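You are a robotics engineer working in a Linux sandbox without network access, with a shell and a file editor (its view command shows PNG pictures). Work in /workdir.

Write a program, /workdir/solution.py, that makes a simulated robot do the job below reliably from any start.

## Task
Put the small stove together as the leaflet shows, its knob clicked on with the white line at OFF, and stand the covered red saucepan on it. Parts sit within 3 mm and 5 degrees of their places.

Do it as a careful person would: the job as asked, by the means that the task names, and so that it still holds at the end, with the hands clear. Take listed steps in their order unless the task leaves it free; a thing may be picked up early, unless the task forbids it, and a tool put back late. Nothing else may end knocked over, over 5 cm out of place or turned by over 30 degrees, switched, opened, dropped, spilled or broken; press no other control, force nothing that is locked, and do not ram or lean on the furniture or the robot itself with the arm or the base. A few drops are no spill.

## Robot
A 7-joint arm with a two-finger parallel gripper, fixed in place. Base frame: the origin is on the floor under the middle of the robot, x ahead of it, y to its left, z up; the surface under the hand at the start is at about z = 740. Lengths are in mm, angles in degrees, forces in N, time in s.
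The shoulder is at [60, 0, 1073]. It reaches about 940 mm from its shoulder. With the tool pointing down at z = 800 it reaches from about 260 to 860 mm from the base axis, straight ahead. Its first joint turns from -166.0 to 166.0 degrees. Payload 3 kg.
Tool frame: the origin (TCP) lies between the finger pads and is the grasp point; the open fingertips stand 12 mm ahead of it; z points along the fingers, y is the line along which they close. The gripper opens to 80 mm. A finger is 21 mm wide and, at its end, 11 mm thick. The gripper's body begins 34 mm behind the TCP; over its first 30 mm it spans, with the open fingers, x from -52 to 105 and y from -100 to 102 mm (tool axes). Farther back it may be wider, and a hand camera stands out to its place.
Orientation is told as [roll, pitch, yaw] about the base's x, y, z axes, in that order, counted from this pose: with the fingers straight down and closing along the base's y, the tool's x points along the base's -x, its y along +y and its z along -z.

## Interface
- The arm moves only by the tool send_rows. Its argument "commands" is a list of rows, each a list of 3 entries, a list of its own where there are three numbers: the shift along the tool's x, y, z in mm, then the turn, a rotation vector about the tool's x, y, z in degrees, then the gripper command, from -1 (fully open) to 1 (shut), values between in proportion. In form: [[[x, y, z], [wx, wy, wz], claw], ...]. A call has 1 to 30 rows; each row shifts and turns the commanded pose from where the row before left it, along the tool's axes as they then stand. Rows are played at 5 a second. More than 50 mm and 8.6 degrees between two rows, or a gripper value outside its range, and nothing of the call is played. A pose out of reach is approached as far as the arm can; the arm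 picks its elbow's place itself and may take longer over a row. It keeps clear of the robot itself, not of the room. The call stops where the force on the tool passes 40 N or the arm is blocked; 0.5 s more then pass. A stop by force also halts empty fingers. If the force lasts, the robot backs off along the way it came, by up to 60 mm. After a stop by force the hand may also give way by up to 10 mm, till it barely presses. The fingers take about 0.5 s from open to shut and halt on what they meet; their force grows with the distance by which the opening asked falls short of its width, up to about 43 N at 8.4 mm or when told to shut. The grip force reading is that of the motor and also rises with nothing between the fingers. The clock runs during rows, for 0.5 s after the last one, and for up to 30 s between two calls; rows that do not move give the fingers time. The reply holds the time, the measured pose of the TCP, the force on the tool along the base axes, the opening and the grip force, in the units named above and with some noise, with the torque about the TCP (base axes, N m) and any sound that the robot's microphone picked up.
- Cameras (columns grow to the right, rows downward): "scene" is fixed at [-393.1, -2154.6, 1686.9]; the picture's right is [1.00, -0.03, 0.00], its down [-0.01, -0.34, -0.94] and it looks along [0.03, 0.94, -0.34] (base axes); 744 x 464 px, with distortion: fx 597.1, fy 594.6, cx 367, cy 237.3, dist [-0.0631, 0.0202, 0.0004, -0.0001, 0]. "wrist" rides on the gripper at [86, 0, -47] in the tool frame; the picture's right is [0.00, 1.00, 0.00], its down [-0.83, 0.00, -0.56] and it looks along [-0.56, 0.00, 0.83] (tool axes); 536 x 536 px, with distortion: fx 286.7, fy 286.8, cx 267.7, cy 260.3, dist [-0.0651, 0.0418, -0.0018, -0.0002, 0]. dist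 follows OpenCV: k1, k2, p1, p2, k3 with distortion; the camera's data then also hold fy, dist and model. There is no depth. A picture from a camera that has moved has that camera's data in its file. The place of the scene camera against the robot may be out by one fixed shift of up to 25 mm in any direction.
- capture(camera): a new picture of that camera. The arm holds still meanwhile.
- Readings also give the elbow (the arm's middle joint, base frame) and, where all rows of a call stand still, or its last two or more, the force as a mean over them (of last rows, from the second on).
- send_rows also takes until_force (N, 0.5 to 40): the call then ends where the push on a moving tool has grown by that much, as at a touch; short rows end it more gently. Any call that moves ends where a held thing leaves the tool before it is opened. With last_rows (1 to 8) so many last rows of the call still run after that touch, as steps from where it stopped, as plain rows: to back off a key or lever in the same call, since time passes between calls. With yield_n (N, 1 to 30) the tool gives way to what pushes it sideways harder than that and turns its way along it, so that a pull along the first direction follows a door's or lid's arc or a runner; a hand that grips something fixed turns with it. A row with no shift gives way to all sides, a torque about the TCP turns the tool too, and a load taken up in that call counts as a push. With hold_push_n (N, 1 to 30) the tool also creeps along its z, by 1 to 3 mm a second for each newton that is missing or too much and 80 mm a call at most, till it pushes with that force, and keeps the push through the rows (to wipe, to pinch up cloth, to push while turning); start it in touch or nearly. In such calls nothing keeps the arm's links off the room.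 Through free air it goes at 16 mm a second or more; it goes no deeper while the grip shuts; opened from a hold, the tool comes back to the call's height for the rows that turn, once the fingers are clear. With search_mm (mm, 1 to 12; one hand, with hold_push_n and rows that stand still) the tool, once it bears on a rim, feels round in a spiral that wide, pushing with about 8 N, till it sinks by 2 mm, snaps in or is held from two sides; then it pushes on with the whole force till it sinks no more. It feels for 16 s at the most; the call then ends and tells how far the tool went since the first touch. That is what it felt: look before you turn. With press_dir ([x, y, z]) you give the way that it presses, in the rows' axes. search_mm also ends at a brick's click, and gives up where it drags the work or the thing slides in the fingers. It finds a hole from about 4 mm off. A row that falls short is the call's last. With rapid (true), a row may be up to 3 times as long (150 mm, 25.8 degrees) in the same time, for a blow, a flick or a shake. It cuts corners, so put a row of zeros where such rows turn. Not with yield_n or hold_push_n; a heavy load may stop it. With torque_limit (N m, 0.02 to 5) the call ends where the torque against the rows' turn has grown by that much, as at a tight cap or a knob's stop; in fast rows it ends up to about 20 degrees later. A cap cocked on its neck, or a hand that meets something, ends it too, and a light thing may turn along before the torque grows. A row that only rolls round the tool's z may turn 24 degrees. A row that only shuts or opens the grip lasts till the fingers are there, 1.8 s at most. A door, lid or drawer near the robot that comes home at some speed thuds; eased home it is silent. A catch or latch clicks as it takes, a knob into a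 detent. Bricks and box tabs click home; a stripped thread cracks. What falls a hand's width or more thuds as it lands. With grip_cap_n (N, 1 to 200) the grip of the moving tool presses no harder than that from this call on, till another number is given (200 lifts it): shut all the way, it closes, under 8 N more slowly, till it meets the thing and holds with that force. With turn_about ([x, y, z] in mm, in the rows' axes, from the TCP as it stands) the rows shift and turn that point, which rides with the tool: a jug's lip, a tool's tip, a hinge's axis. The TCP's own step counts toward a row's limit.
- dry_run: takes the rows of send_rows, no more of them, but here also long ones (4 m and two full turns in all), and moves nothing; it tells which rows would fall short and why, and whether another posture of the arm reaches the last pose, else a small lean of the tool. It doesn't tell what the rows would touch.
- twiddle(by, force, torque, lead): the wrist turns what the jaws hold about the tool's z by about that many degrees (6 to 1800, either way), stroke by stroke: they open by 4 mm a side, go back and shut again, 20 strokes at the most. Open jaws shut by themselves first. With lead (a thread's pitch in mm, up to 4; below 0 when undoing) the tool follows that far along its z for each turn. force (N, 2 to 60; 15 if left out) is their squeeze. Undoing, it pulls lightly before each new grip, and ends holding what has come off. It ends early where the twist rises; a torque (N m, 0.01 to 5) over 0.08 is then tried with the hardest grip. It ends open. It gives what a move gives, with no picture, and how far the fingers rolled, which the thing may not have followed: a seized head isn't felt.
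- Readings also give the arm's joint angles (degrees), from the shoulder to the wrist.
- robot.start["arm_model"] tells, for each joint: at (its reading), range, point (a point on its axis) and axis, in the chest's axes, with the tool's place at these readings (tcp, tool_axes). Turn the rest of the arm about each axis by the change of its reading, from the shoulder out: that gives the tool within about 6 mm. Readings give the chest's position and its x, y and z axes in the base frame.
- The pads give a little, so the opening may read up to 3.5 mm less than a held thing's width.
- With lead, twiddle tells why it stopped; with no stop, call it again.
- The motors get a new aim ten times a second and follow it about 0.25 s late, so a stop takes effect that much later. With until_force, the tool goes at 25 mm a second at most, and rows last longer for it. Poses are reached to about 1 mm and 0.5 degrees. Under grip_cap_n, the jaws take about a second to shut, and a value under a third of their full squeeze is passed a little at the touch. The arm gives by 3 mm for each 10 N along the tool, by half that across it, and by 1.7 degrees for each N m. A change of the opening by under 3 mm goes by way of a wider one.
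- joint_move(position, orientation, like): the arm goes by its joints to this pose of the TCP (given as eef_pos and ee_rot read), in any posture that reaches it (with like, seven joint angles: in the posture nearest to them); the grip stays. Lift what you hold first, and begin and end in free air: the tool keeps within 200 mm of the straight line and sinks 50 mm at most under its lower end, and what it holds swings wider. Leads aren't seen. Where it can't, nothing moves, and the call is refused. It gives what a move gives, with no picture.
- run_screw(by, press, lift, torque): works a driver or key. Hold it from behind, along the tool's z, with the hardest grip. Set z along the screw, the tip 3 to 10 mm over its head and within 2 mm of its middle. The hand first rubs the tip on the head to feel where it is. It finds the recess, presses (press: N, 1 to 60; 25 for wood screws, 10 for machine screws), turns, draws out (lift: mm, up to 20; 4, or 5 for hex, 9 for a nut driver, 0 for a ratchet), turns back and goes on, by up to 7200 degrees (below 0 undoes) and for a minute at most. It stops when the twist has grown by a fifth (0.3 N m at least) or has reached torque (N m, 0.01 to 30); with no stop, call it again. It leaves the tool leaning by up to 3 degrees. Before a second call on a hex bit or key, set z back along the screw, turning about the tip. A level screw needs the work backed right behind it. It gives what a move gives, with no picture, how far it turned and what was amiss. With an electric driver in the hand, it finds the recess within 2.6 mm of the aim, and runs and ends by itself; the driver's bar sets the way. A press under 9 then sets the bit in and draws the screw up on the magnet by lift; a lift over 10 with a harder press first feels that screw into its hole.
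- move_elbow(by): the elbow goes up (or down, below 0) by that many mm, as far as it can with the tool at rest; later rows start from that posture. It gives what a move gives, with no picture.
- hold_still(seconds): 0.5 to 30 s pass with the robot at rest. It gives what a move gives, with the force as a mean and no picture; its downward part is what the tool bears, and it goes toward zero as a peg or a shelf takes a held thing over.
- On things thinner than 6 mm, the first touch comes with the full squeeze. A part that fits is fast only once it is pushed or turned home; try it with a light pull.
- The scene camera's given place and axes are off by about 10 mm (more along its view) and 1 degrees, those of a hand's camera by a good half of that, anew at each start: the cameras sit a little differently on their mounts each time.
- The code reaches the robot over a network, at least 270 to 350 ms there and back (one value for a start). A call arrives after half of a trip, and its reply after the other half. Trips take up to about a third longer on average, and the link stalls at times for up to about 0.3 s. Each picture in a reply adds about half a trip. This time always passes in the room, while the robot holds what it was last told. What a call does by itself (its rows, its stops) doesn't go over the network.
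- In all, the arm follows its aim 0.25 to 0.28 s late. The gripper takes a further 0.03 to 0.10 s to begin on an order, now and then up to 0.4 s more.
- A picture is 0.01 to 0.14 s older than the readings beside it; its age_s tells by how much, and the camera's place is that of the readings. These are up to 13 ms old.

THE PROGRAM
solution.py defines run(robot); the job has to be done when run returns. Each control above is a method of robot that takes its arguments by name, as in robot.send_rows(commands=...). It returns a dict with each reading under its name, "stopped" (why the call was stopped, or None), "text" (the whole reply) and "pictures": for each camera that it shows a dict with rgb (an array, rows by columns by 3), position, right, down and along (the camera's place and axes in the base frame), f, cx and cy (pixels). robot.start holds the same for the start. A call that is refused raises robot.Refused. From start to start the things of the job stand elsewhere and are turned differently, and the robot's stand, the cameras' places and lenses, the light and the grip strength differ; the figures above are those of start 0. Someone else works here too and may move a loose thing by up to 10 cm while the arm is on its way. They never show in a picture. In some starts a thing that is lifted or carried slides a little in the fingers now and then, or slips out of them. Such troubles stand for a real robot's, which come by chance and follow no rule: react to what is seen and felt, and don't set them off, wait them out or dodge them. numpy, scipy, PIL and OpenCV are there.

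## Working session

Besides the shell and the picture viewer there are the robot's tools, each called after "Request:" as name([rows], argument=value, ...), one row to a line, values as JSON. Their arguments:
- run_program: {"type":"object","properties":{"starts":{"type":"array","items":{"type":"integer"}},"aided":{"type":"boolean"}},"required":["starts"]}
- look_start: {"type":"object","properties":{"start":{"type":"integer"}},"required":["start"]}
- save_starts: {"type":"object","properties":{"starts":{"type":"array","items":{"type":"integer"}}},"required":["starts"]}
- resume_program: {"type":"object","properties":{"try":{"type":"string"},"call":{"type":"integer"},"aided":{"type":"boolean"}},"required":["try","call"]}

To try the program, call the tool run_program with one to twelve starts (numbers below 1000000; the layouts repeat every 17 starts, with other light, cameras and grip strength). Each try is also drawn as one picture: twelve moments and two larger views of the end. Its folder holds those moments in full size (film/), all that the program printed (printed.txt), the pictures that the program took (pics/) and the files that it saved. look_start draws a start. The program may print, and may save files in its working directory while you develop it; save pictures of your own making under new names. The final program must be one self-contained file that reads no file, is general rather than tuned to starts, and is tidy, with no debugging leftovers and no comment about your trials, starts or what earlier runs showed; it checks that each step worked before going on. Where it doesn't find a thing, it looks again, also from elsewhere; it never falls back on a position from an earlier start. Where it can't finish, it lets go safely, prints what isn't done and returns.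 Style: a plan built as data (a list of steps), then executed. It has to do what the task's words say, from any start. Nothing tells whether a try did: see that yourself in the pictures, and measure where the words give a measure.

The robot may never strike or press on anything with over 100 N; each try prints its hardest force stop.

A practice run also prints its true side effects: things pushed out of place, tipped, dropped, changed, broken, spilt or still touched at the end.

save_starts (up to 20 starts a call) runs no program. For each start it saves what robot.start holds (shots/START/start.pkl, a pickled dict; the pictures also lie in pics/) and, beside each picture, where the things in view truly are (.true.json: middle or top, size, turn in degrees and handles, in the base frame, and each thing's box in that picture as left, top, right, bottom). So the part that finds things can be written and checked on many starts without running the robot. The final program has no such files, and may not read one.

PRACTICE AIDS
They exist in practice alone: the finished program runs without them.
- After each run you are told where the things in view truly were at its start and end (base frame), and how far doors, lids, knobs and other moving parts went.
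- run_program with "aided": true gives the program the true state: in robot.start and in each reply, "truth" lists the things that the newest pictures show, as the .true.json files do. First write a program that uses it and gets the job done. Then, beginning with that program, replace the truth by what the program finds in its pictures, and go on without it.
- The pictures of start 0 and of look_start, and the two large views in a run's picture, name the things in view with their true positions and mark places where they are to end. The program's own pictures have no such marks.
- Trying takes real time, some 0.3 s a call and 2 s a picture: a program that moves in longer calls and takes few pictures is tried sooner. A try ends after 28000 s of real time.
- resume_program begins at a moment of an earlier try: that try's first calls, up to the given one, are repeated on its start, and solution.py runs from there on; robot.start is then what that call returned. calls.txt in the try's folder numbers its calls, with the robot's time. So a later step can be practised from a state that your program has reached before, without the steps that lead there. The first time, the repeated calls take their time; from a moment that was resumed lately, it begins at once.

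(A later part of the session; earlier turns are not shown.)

```bash
cd /workdir; sed -n 1,340p src/g_job.py
```

```text
# ---------------------------------------------------------------- the plan

@dataclass(eq=False)
class Step:
    """Puts a part onto something.

    height is that of the seated part above it, depth how far the part slides in on the way there, heading the
    way it is to point in the stove's frame, snaps whether it has to be pushed home, and inspect whether all that
    is built is looked over afterwards.
    """
    part: str
    onto: str
    height: float
    depth: float
    heading: float = None
    snaps: bool = False
    inspect: bool = False


PLAN = [
    Step("drip tray", onto="burner tube", height=0.0, depth=22.0),
    Step("burner base", onto="burner tube", height=4.0, depth=18.0),
    Step("flame ring", onto="burner base", height=24.0, depth=6.0),
    Step("burner cap", onto="flame ring", height=14.0, depth=6.0),
    Step("pan support", onto="drip tray", height=0.0, depth=14.0, heading=45.0),
    Step("knob", onto="spindle", height=2.2, depth=12.0, heading=0.0, snaps=True, inspect=True),
    Step("saucepan", onto="pan support", height=64.0, depth=3.0, heading=70.0),
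    Step("lid", onto="saucepan", height=62.5, depth=7.0, inspect=True),
]

# Directions from the robot in which to look for the stove.
AZIMUTHS = (70, 20, -30, -70, -5, 45, 105)
# Views as (x, y, heading, tilt, distance) in the stove's frame.
SURVEY = [(20, -350, -60, 12, 400), (0, -300, 0, 34, 400), (20, 0, 0, 34, 430), (0, 300, 0, 34, 400),
          (0, 350, 70, 12, 400), (50, 100, 110, 30, 430), (100, 0, 180, 12, 430), (80, -200, 130, 25, 430)]
CLOSE_SURVEY = [(x, y, towards, tilt, 340) for x, towards, tilt, ys in (
    (-120, 150, 10, (-500, -250, 0, 250, 500)), (150, 10, 15, (500, 250, 0, -250, -500))) for y in ys]
# Views of the burner tube with the tool straight down, as (heading, way ahead, height).
TUBE_VIEWS = [(160, 0, 75), (115, 70, 60), (70, -20, 40), (25, 60, 150), (-20, 0, 75), (-60, -20, 40), (-90, 70, 60)]
SEARCH_ORDER = ("saucepan", "lid", "pan support", "drip tray", "burner base", "flame ring", "knob", "burner cap")
TOLERANCE = 2.9
AIM = 2.2
ATTEMPTS = 12
HOVER = 130.0
REGRASP_COST = 12.0
PINCH_COST = 16.0
SLIDES = ((1.5, 1.5, 1.5, 1, 1, 1.5), (2.5, 2.5, 2.5, 6, 6, 4), (6, 6, 6, 15, 15, 10), (6, 6, 6, 15, 15, 10))
CLOSE_MATCH = 0.4
GOOD_MATCH = 0.6


# ---------------------------------------------------------------- the job

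class Job:
    """Knows where the things are, and has the arm look at them and handle them."""

    def __init__(self, robot):
        self.arm = Arm(robot)
        self.stove = None
        self.fixtures = []
        self.places = {}
        self.last_seen = {}
        self.missed = []
        self.held = None
        self.snapped = set()
        self.failed_grasps = []

    # ------------------------------------------------------------ moving about

    def obstacles(self, *without):
        return self.fixtures + [(SHAPES[name], pose) for name, pose in self.places.items() if name not in without]

    def room(self, tool):
        """The free space round the hand, and what it holds, at this pose."""
        points = [finger_points(round(self.arm.opening))]
        if self.held:
            name, grasp = self.held
            points.append(apply(inverse(grasp.pose), SHAPES[name].surface(8.0)))
        return clearance(np.vstack([apply(tool, np.vstack(points)), hand_points(tool)]), self.obstacles())

    def travel(self, goal):
        """Goes to the goal on the lowest way that is clear."""
        start = self.arm.pose
        needed = min(25.0, self.room(start) - 2, self.room(goal) - 2)
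        routes = [[goal]] if apart(start, goal) < 150 else []
        for lift in (0, 40, 80, 140, 220):
            height = max(start[2, 3], goal[2, 3]) + lift
            routes.append([shift(z=height - end[2, 3]) @ end for end in (start, goal) if height > end[2, 3] + 5] + [goal])
        for route in routes:
            if all(self.room(pose) >= needed for pose in self.arm.through(route, 20.0)):
                return self.arm.move(*route, stride=30.0 if self.held else 45.0)
        raise OutOfReach("there is no clear way for the hand")

    def go_to(self, goal):
        """Travels to the goal, and there sees to it that the arm is in a good posture."""
        with suppress(OutOfReach):
            self.travel(goal)
        if self.arm.contorted():
            with suppress(OutOfReach):
                self.travel(shift(SHOULDER[0], 0, 1120) @ turn(z=bearing(wrist_of(goal))) @ shift(x=450) @ DOWN)
            if self.arm.pose[2, 3] > 1100:
                self.arm.unwind()
        if apart(self.arm.pose, goal) > 12 or angle_between(self.arm.pose, goal) > 4:
            self.travel(goal)

    def look(self, tool):
        self.go_to(tool)
        return self.arm.picture()

    def look_with(self, tools):
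        """Pictures from those of the tool poses that the arm can get to."""
        pictures = []
        for tool in tools:
            with suppress(OutOfReach):
                if self.room(tool) > 20 and self.arm.can_follow(tool):
                    pictures.append(self.look(tool))
        return pictures

    def look_from(self, frame, views):
        return self.look_with([viewpoint(apply(frame, (x, y, 0)), heading(frame) + towards, tilt, distance)
                               for x, y, towards, tilt, distance in views])

    # ------------------------------------------------------------ finding things

    def survey(self):
        """Finds the stove and the parts, looking further round each time that it fails."""
        self.arm.grip(FULLY_OPEN)
        self.arm.move(shift(z=max(0.0, 1150 - self.arm.pose[2, 3])) @ self.arm.pose)
        for count in range(3, len(AZIMUTHS) + 1, 2):
            if self.attempt(self.find_things, AZIMUTHS[:count]):
                return
        raise Trouble("the stove is not to be seen")

    def find_things(self, azimuths):
        pictures = self.look_from(shift(SHOULDER[0], 0, TABLE),
                                  [(*560 * turn(z=azimuth)[:2, 0], azimuth, 15, 500) for azimuth in azimuths])
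        rough = find_board(pictures)
        pictures += self.look_from(rough, SURVEY)
        features = calibrate(pictures, self.arm.mount)
        self.fixtures, self.places = [], {}
        self.set_stove(find_stove(pictures, rough))
        self.fixtures.append(find_leaflet(features, self.stove))
        for name in SEARCH_ORDER:
            self.find_part(name, pictures, self.stove, (270, 600))
        self.sharpen()

    def set_stove(self, stove):
        self.stove = stove
        self.fixtures[:3] = [(box, stove) for box in (STOVE_BODY, STOVE_INLET, WORK_BOARD)]
        self.places.update({"burner tube": stove @ shift(z=DECK), "spindle": stove @ SPINDLE_PLACE})

    def sharpen(self):
        """Looks at the burner tube from all sides, which tells its place and what is left of the camera's error."""
        tube, top = self.places["burner tube"], UP * TUBE.height
        tools = [tube @ turn(z=yaw) @ shift(ahead, 0, TUBE.height + height) @ DOWN for yaw, ahead, height in TUBE_VIEWS]
        fits = [(picture, fit(TUBE, tube, [picture], (2, 2, 1, 0, 0, 0))) for picture in self.look_with(tools)]
        sightings = [(picture, apply(result.pose, top)) for picture, result in fits if result.score > CLOSE_MATCH]
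        if len(sightings) < 3:
            raise Trouble("the burner tube is not where it was seen")
        tube = shift(*recalibrate(sightings, self.arm.mount, apply(tube, top)) - top)
        spindle = tube @ turn(z=heading(self.stove)) @ shift(z=-DECK) @ SPINDLE_PLACE
        pictures = self.look_from(spindle, [(0, 0, towards, 30, 130) for towards in (-60, 30)])
        result = fit(SPINDLE, spindle, pictures, (2, 2, 0.5, 0, 0, 0))
        log("sharpen", result, inverse(spindle) @ result.pose)
        self.set_stove(stove_frame(tube, result.pose if result.score > CLOSE_MATCH else spindle))
        log("stove", self.stove)

    def find_part(self, name, pictures, area, half_size, levels=(-3.0,), may_lie=(False,)):
        """Searches level areas for a part that stands or, failing that, lies."""
        results = []
        for lies, level in product(may_lie, levels):
            if not any(map(beyond_doubt, results)):
                fits = search(PARTS[name], pictures, area @ shift(z=level), half_size, self.obstacles(), lies)
                results += [result for result in fits if convincing(result) and self.plausible(name, result.pose)]
        if results:
            self.places[name] = max(results, key=merit).pose
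            log("found", name, max(results, key=merit), inverse(self.stove) @ self.places[name])

    def plausible(self, name, place):
        """Whether the part can lie at this place, and has not been looked for there in vain time and again."""
        if sum(other == name and apart(place, empty) < 15 for other, empty in self.missed) > 1:
            return False
        return not tumbled(place) if self.on_post(place) else self.gap(name, place) < 16

    def lose(self, name):
        if name in self.places and name not in self.snapped:
            self.last_seen[name] = self.places.pop(name)
            self.missed.append((name, self.last_seen[name]))

    def find_again(self, step):
        """Looks for a part round the place where it was seen last, and then everywhere."""
        name = step.part
        levels = (-3.0, DECK + 2, self.seats(step)[0][2, 3] - BOARD)
        self.arm.grip(FULLY_OPEN)
        if name in self.last_seen:
            area = shift(*self.last_seen[name][:2, 3], BOARD) @ turn(z=heading(self.stove))
            pictures = self.look_from(area, [(0, 0, -20, 25, 380), (0, 0, 70, 15, 380), (0, 0, 160, 20, 380)])
            self.find_part(name, pictures, area, (170, 170), levels, (False, True))
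        for views in (CLOSE_SURVEY, SURVEY):
            if name not in self.places:
                self.find_part(name, self.look_from(self.stove, views), self.stove, (350, 700), levels, (False, True))
        if name not in self.places:
            self.missed.clear()
        elif name in GIRTHS and not self.on_post(self.places[name]):
            self.look_closely(name)
        if name not in self.places:
            raise Trouble(f"the {name} is not to be seen")

    def look_closely(self, name):
        """Tells from near by which way up a small part lies on the ground."""
        part, place, screens = PARTS[name], self.places[name], self.obstacles(name)
        spot = apply(place, UP * part.shape.top / 2)
        spot[2] = self.ground(spot)
        pictures = self.look_from(shift(*spot) @ turn(z=heading(self.stove)),
                                  [(0, 0, towards, 30, 200) for towards in (-70, 10, 90, 170)])
        if len(pictures) > 1:
            results = [identify(part, guess, pictures, screens) for guess in (shift(*spot), place)]
            results += identify_fallen(part, spot, pictures, screens)
            best = max(results, key=lambda result: merit(result) / (1 + (self.gap(name, result.pose) / 4) ** 2))
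            log("closely", name, len(pictures), best, round(lean(best.pose)), round(self.gap(name, best.pose), 1), "upright", results[0], round(self.gap(name, results[0].pose), 1))
            self.places[name] = best.pose
            if not borne_out(best):
                self.lose(name)

    def ground(self, points):
        """The height of the stove's deck, the board or the table under the points."""
        local = apply(inverse(self.stove), points)
        return np.max([np.where(box.excess(local)[:2].max(0) < 0, BOARD + box.high[2], TABLE)
                       for box in (STOVE_BODY, WORK_BOARD)], axis=0)

    def gap(self, name, place):
        """How far a part at this place would hover over the ground, or be sunk into it."""
        points = apply(place, SHAPES[name].surface(3.0))
        return abs((points[:, 2] - np.minimum(self.ground(points), self.ground(place[:3, 3]) + 6)).min())

    def on_post(self, place):
        return any(np.hypot(*(place - self.places[post])[:2, 3]) < reach for post, reach in (("burner tube", 40), ("spindle", 15)))

    def measure(self, name, guess, pictures, spread):
        """The pose of a part that is expected near the guess; None if the last picture belies that.

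        Unless the pictures speak against it, the part stands level and, if it is loose, on the ground.
        """
        part, screens = PARTS[name], self.obstacles(name)
        result = examine(part, guess, pictures[-1:], spread, screens)
        if result.points >= 30 and not borne_out(result):
            log("  measure", name, "last only", result, inverse(guess) @ result.pose)
            return None
        if len(pictures) > 1:
            joint = examine(part, result.pose, pictures, spread, screens)
            result, pictures = (joint, pictures) if joint.score > 0.8 * result.score else (result, pictures[-1:])
        if not tumbled(result.pose):
            level = levelled(part.shape, result.pose)
            sight = apply(level, UP * part.shape.height) - pictures[-1].eye
            drop = self.ground(level[:3, 3]) - level[2, 3]
            loose = abs(drop) < 4 and not self.on_post(level)
            level = shift(*loose * drop * sight / sight[2]) @ level
            result = max(examine(part, level, pictures, (1.5, 1.5, 0.2 if loose else 1, 0, 0, 4), screens), result, key=merit)
        log("  measure", name, len(pictures), result, inverse(guess) @ result.pose, round(lean(result.pose), 1))
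        return result.pose if result.score > 0.3 else None

    def remeasure(self, name, pictures, tilt, least_points):
        """Measures anew a thing that should not have moved, provided that enough of it shows.  Returns the fit."""
        spreads = ((1.2, 1.2, 0.7, tilt, tilt, 1.5), (4, 4, 4 * tilt, 6 * tilt, 6 * tilt, 8))
        result = fit_widening(SHAPES[name], self.places[name], pictures, spreads, self.obstacles(name))
        log("  remeasure", name, result, inverse(self.places[name]) @ result.pose)
        if result.points > least_points and result.score > CLOSE_MATCH:
            self.places[name] = result.pose
        return result

    # ------------------------------------------------------------ choosing grasps and places

    def true_seat(self, step):
        """Where the step's part sits on a stove that is put together without any play."""
        below = next((self.true_seat(other) for other in PLAN if other.part == step.onto), self.places.get(step.onto))
        return shift(*below[:3, 3] + UP * step.height) @ turn(z=heading(self.stove) + (step.heading or 0.0))

    def seats(self, step):
        """The poses in which to put the step's part: on what is below it, drawn towards its true seat."""
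        seat = self.true_seat(step)
        offset = (self.places.get(step.onto, seat)[:3, 3] - seat[:3, 3]) * [1, 1, 0]
        seat = shift(*offset - unit(offset) * min(0.8, np.linalg.norm(offset) / 2)) @ seat
        return [seat @ turn(z=yaw) for yaw in np.arange(0, 360, SHAPES[step.part].period or 15)]

    def sits(self, step, within):
        """Whether the part was in its place when it was last measured."""
        if step.part not in self.places or step.onto not in self.places:
            return False
        place, period = self.places[step.part], SHAPES[step.part].period
        error = inverse(self.true_seat(step)) @ place
        off = max(np.hypot(*error[:2, 3]), np.hypot(*(place - self.places[step.onto])[:2, 3]))
        twisted = abs(wrap(heading(error), period)) if period else 0.0
        return max(off, abs(error[2, 3])) < within and max(lean(error), twisted) < within * 5 / 3

    def free_places(self, name):
        """Poses in which a part would stand clear of all else: on the board or, if it is small, on the stove's deck."""
        shape, others = SHAPES[name], self.obstacles(name)

        def space(spot):
            gaps = [apart(spot, pose) - SHAPES[other].span for other, pose in self.places.items()]
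            return min(STOVE_BODY.distance(apply(inverse(self.stove), spot[:3, 3])), *gaps, 130) - 0.02 * stretch(spot @ DOWN)

        spots = [self.stove @ shift(x, y) for x in range(-170, 71, 30) for y in range(-360, 361, 30)
                 if max(abs(x + 30) - 185, abs(y) - 420) < -shape.radius - 15]
        spots = sorted(spots, key=space)[-6:] + [self.stove @ shift(-122, y, DECK) for y in (20, 85) if name in PINCHES]
        places = [spot @ turn(z=yaw) for spot in spots for yaw in range(0, 360, 30)]
        return [place for place in places if clearance(apply(shift(z=15) @ place, shape.surface(10.0)), others) > 10]

    def suitable(self, name, places, grasp):
        """Yields (cost, place) for the places where a part can be put down from this grasp, the best first."""
        others = self.obstacles(name)
        return ranked(places, lambda place: (lean(place) / 12) ** 2 + strain(grasp.tool(place)),
                      lambda place: crowding(shift(z=2) @ grasp.tool(place), grasp.width + 6, others),
                      lambda place: 0.0 if grasp.firm or way_room(grasp, place, others) > 3 else np.inf)

    def grasp_options(self, step):
        """Yields (cost, grasp) for the ways to take hold of the step's part, the best first."""
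        name = step.part
        place, others, seats = self.places[name], self.obstacles(name), self.seats(step)

        def own_cost(grasp):
            tool = grasp.tool(place)
            failures = sum(3.0 * (apart(tool, failed) < 15 and angle_between(tool, failed) < 25)
                           + 1.5 * (np.linalg.norm(wrist_of(tool) - wrist_of(failed)) < 25) for failed in self.failed_grasps)
            return grasp.cost + strain(tool) + failures

        def room_cost(grasp):
            return crowding(grasp.tool(place), grasp.opening, others)

        def way_cost(grasp):
            return 0.0 if reachable(grasp.tool(place, HOVER)) and way_room(grasp, place, others) > LEAST_ROOM else np.inf

        def seat_cost(grasp):
            return min(REGRASP_COST, next(self.suitable(name, seats if grasp.firm else [], grasp), [np.inf])[0])

        fallen, costly = name in GIRTHS and tumbled(place), []
        choices = righting_grasps(name, place) if fallen else GRASPS[name]
        for cost, grasp in islice(ranked(choices, own_cost, room_cost, way_cost, seat_cost), 30):
```

```bash
cd /workdir; sed -n 341,700p src/g_job.py
```

```text
            if cost < PINCH_COST or fallen:
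                yield cost, grasp
            else:
                costly.append((cost, grasp))
        if name in PINCHES and not fallen:
            costly += [(PINCH_COST + own_cost(grasp) + room_cost(grasp) + way_cost(grasp), grasp)
                       for grasp in pinches(name, place, others)]
        yield from sorted((option for option in costly if option[0] < np.inf), key=lambda option: option[0])

    def choose_grasp(self, step):
        place = self.places[step.part]
        for cost, grasp in self.grasp_options(step):
            if self.arm.can_follow(grasp.tool(place, HOVER), grasp.tool(place)):
                log("grasp", step.part, round(cost, 2), place @ grasp.pose @ DOWN, grasp.width, grasp.firm)
                return grasp
        raise Trouble(f"the hand cannot get at the {step.part}")

    def gets_shut_in(self, step):
        """Whether the parts of the earlier steps, once built up, leave the hand too little room at this one."""
        later = copy(self)
        later.places = {**self.places, **{other.part: self.true_seat(other) for other in PLAN[:PLAN.index(step)]}}
        cost = next(later.grasp_options(step), [np.inf])[0]
        return cost > PINCH_COST and next(self.grasp_options(step), [np.inf])[0] < cost - 2

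    def choose_place(self, places, most=np.inf):
        """The best of the places for the held part that the arm can get to; None if there is none."""
        name, grasp = self.held
        for cost, place in islice(self.suitable(name, places, grasp), 10):
            if cost < most and self.arm.can_follow(grasp.tool(place, HOVER), grasp.tool(place)):
                return place
        return None

    # ------------------------------------------------------------ handling

    def still_suits(self, name, grasp, expected):
        """Whether a grasp that was chosen for the expected pose of a part suits the pose last measured."""
        place, others = self.places[name], self.obstacles(name)
        return (apart(place, expected) < 5 and angle_between(place, expected) < 8 and stretch(grasp.tool(place)) < 716.5
                and way_room(grasp, place, others) > min(2.5, way_room(grasp, expected, others) - 1))

    def hover(self, step):
        """Brings the hand over the step's part, choosing the grasp anew while closer looks speak against it.

        Returns the grasp and the pictures taken.
        """
        name, pictures = step.part, []
        self.arm.grip(FULLY_OPEN)
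        for _ in range(4):
            grasp, expected = self.choose_grasp(step), self.places[name]
            pictures.append(self.look(grasp.tool(expected, HOVER)))
            spread, screens = (3, 3, 1.5, 4, 4, 6), self.obstacles(name)
            doubtful = SHAPES[name] is KNOB or fit(SHAPES[name], expected, pictures[-1:], spread, screens).score < GOOD_MATCH
            if doubtful and not tumbled(expected):
                self.places[name] = identify(PARTS[name], expected, pictures[-1:], screens).pose
            place = self.confirm(name, pictures, spread)
            if self.still_suits(name, grasp, expected):
                self.arm.move(grasp.tool(place, 55), stride=12.0)
                pictures.append(self.arm.picture())
                self.confirm(name, pictures, (2, 2, 1.5, 4, 4, 4))
                if self.still_suits(name, grasp, expected):
                    return grasp, pictures
        raise Trouble(f"the hand has no room at the {name}")

    def approach(self, step):
        """Brings the open fingers round the step's part, checking on the way that it is still there."""
        name, arm = step.part, self.arm
        if name not in self.places:
            self.find_again(step)
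        grasp, pictures = self.hover(step)
        place = self.places[name]
        arm.grip(grasp.opening)
        arm.move(grasp.tool(place, 25), stride=5.0, until_force=8)
        arm.settle(grasp.tool(place, 25))
        stopped = arm.follow([grasp.tool(place)], 2.5, until_force=5)
        log("  at grasp", stopped and stopped[:18], inverse(grasp.tool(place)) @ arm.pose)
        if not stopped and not arm.leaning:
            arm.settle(grasp.tool(place), until_force=5)
        if arm.leaning or apart(arm.pose, grasp.tool(place)) > 3:
            self.failed_grasps.append(grasp.tool(place))
            raise Trouble(f"the hand met something on its way to the {name}")
        self.confirm(name, pictures + [arm.picture()], (1.5, 1.5, 1, 2, 2, 2))
        return grasp

    def confirm(self, name, pictures, spread):
        place = self.measure(name, self.places[name], pictures, spread)
        if place is None:
            self.lose(name)
            raise Trouble(f"the {name} is not where it was")
        self.places[name] = place
        return place

    def pick(self, step):
        name, arm = step.part, self.arm
        grasp = self.approach(step)
        tool = arm.pose
        arm.grip(0)
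        log("  gripped", arm.opening, arm.force, inverse(tool) @ arm.pose)
        if not grasp.fits(arm.opening):
            self.failed_grasps.append(tool)
            raise Trouble(f"the fingers did not close on the {name}")
        self.held = (name, replace(grasp, pose=inverse(self.places.pop(name)) @ tool))
        arm.move(shift(z=25) @ tool, stride=5.0)
        arm.move(shift(z=HOVER) @ tool, stride=25.0)
        self.look_at_held()

    def look_at_held(self, strict=True):
        """Takes a picture and sees in it whether the part has shifted in the fingers.  If strict, it has to show."""
        name, grasp = self.held
        if not grasp.fits(self.arm.opening):
            raise Trouble(f"the {name} has left the fingers")
        picture = self.arm.picture()
        guess, spots = picture.tool @ inverse(grasp.pose), SHAPES[name].surface(8.0)
        result = fit_widening(SHAPES[name], guess, [picture], SLIDES, self.obstacles())
        result.colour = colour_match(PARTS[name], result.pose, [picture], ())
        log("  held", name, result, inverse(guess) @ result.pose)
        before, after = (picture.project(apply(pose, spots)) for pose in (guess, result.pose))
        slid = np.linalg.norm(after - before, axis=1)[picture.shows(before)].mean()
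        if borne_out(result) or result.score > (0.46 if slid > 3 else 0.36):
            if slid > (3.0 if name in PINCHES else 1.0):
                self.held = (name, replace(grasp, pose=inverse(result.pose) @ picture.tool))
            picture.carried = [(SHAPES[name], result.pose)]
        elif strict and grasp.firm:
            raise Trouble(f"the {name} is not in the fingers as it was")
        return picture

    def over(self, place, height):
        return shift(z=height) @ place @ self.held[1].pose

    def lower(self, place, depth):
        """Lowers the held part into a place until it touches down."""
        self.arm.move(self.over(place, depth + 6), stride=5.0, until_force=6)
        self.look_at_held(strict=False)
        self.arm.settle(self.over(place, depth + 6))
        stopped = self.arm.follow([self.over(place, -6)], 1.2, until_force=4)
        log("  down", stopped and stopped[:18], self.arm.force, inverse(place) @ self.arm.pose @ inverse(self.held[1].pose))
        if not stopped and self.height_over(place) > 2:
            raise OutOfReach("the arm fell short of a place")

    def height_over(self, place):
        return (self.arm.pose - self.over(place, 0))[2, 3]

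    def press_home(self, step, seat):
        """Pushes the held part on until it is heard to click.

        If it comes down on the top of its spindle, the hand feels for that.  If it sticks half way, the hand turns it a little.
        """
        arm = self.arm
        for twist in (0, 4, -4, 8, -8):
            arm.sounds, place = "", seat @ turn(z=twist)
            self.lower(place, step.depth)
            if self.height_over(place) > 0.75 * step.depth:
                arm.feel_for_hole()
                log("  felt", arm.sounds, arm.force, inverse(seat) @ arm.pose @ inverse(self.held[1].pose))
                if self.height_over(place) < 0.75 * step.depth:
                    name, grasp = self.held
                    self.held = (name, replace(grasp, pose=inverse(shift(z=self.height_over(place)) @ place) @ arm.pose))
            for force in (10, 13, 16, 20):
                if not arm.heard_click() and self.height_over(place) < 5.5:
                    arm.follow([self.over(place, -8)], 0.7, until_force=force)
                    log("  press", arm.sounds, arm.force, inverse(seat) @ arm.pose @ inverse(self.held[1].pose))
            if arm.heard_click():
                self.snapped.add(step.part)
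                return
            if not self.held[1].fits(arm.opening):
                break
        raise Trouble(f"the {step.part} did not click on")

    def set_in(self, step, seat):
        """Lowers the held part onto its seat, shifting it a little if it comes down on a rim."""
        for offset in (np.zeros(3), *1.4 * around(4)):
            self.lower(shift(*offset) @ seat, step.depth)
            if not self.held[1].fits(self.arm.opening):
                raise Trouble(f"the {step.part} has left the fingers")
            if abs(self.height_over(seat)) < 3.5:
                return
        raise Trouble(f"the {step.part} did not go into its place")

    def let_go(self):
        """Opens the fingers, draws back and measures where the part has come to lie."""
        (name, grasp), arm = self.held, self.arm
        place = self.places[name] = arm.pose @ inverse(grasp.pose)
        self.held = None
        arm.grip(min(grasp.opening, grasp.width + 10))
        arm.move(grasp.tool(place, 25), stride=5.0)
        arm.move(grasp.tool(place, 55), stride=15.0)
        arm.grip(FULLY_OPEN)
        if lean(place) > 15:
            return self.lose(name)
        pictures = [arm.picture(), self.look(grasp.tool(place, HOVER))]
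        if not grasp.firm:
            self.places[name] = identify(PARTS[name], upright(place), pictures, self.obstacles(name)).pose
        self.confirm(name, pictures, (2, 2, 2, 3, 3, 3))

    def set_aside(self):
        """Puts the held part down at a free place, as upright as the grasp allows."""
        name, grasp = self.held
        slant = lean(grasp.pose @ DOWN)
        angles = [0] if grasp.firm else np.arange(max(0, slant - 60), slant + 1, 5)
        place = self.choose_place([tipped(name, place, grasp, angle) for place in self.free_places(name) for angle in angles])
        if place is None:
            raise Trouble(f"there is no room to put the {name} down")
        log("aside", name, place, round(lean(place)), round(lean(grasp.tool(place) @ DOWN)))
        self.travel(self.over(place, 60))
        self.lower(place, 20)
        self.let_go()

    def put_on(self, step):
        arm = self.arm
        seat = self.choose_place(self.seats(step), PINCH_COST) if self.held[1].firm else None
        if seat is None:
            return self.set_aside()
        aside = unit(self.over(seat, 0)[:3, 0] * [1, 1, 0])
        pictures = []
        for back, height in ((50, 70), (20, 35)):
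            view = self.over(seat, step.depth + height)
            self.go_to(shift(*-aside * back) @ view if arm.can_follow(shift(*-aside * back) @ view) else view)
            pictures.append(self.look_at_held())
        self.remeasure(step.onto, pictures, 0.3, 60)
        if any(other.part == step.onto and not self.sits(other, TOLERANCE) for other in PLAN):
            raise Trouble(f"the {step.onto} has shifted")
        seat = shift(*self.seats(step)[0][:3, 3] - seat[:3, 3]) @ seat
        (self.press_home if step.snaps else self.set_in)(step, seat)
        self.let_go()
        log("  seated", inverse(self.true_seat(step)) @ self.places[step.part])

    def recover(self):
        """After a mishap, gets the hand into free air and takes stock of what it holds."""
        arm = self.arm
        if self.held and not self.held[1].fits(arm.opening):
            name, grasp = self.held
            self.last_seen[name] = arm.pose @ inverse(grasp.pose)
            self.held = None
        if not self.held:
            arm.grip(arm.opening + 10)
        if self.room(arm.pose) < 35:
            if arm.follow([shift(z=25) @ arm.pose], 5.0, until_force=15) and self.held:
                with suppress(Trouble):
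                    self.let_go()
            arm.follow([shift(z=45) @ arm.pose], 15.0)

    # ------------------------------------------------------------ carrying out the plan

    def on_burner(self, name):
        return name in self.places and np.hypot(*(self.places[name] - self.stove)[:2, 3]) < 40

    def inspect(self):
        """Looks over what is built, from three sides."""
        built = [step.part for step in PLAN if self.on_burner(step.part) or step.part in self.snapped]
        if self.held or not built:
            return
        self.arm.grip(FULLY_OPEN)
        top = max(self.places[name][2, 3] + SHAPES[name].top for name in built)
        pictures = self.look_from(shift(z=top - BOARD - 30) @ self.stove,
                                  [(-40, -25, towards, 38, 240) for towards in (100, 20, -70)])
        for name in reversed(built):
            result = self.remeasure(name, pictures, 1.0, 120)
            if result.points > 120 and result.score < 0.25 and name not in self.snapped:
                self.lose(name)

    def fetch_out(self, step):
        """Moves the step's part to a free place."""
        if not self.held:
            self.pick(step)
        self.set_aside()

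    def advance(self, step, tries):
        """Makes one try at the step, or first takes off a part that covers its place."""
        covers = [other for other in PLAN[PLAN.index(step) + 1:] if self.on_burner(other.part) and not step.snaps]
        if self.held and (self.held[0] != step.part or tries % 3 == 0):
            self.set_aside()
        elif covers:
            self.fetch_out(covers[-1])
        else:
            if not self.held:
                self.pick(step)
            self.put_on(step)
            if step.inspect:
                self.inspect()

    def attempt(self, action, *arguments):
        """Runs the action and tidies up after a mishap.  Returns whether it went through."""
        try:
            action(*arguments)
            return True
        except Trouble as trouble:
            log(f"TROUBLE {trouble}")
            with suppress(Trouble):
                self.recover()
                self.inspect()
            return False

    def carry_out(self, plan):
        """Always works at the first step that is not done."""
        for step in plan:
            if step.part in PINCHES and step.part in self.places and self.gets_shut_in(step):
                any(self.attempt(self.fetch_out, step) for _ in range(3))
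        tries, done = Counter(), set()
        while True:
            done = {step for step in plan if self.sits(step, AIM if step not in done and tries[step] < 3 else TOLERANCE)}
            step = next((step for step in plan if step not in done and step.part not in self.snapped), None)
            if step is None:
                return
            if tries[step] == ATTEMPTS:
                raise Trouble(f"the {step.part} could not be put in its place")
            tries[step] += 1
            log("STEP", step.part, tries[step])
            self.attempt(self.advance, step, tries[step])

    def withdraw(self):
        """Puts down what is still held and takes the hand well clear."""
        if self.held:
            self.attempt(self.set_aside)
        with suppress(Trouble):
            if self.held:
                self.arm.follow([shift(z=TABLE - self.arm.pose[2, 3]) @ self.arm.pose], 4.0, until_force=4)
                self.let_go()
        with suppress(Trouble):
            self.arm.follow([shift(z=max(0.0, 1120 - self.arm.pose[2, 3])) @ self.arm.pose], 25.0)
```

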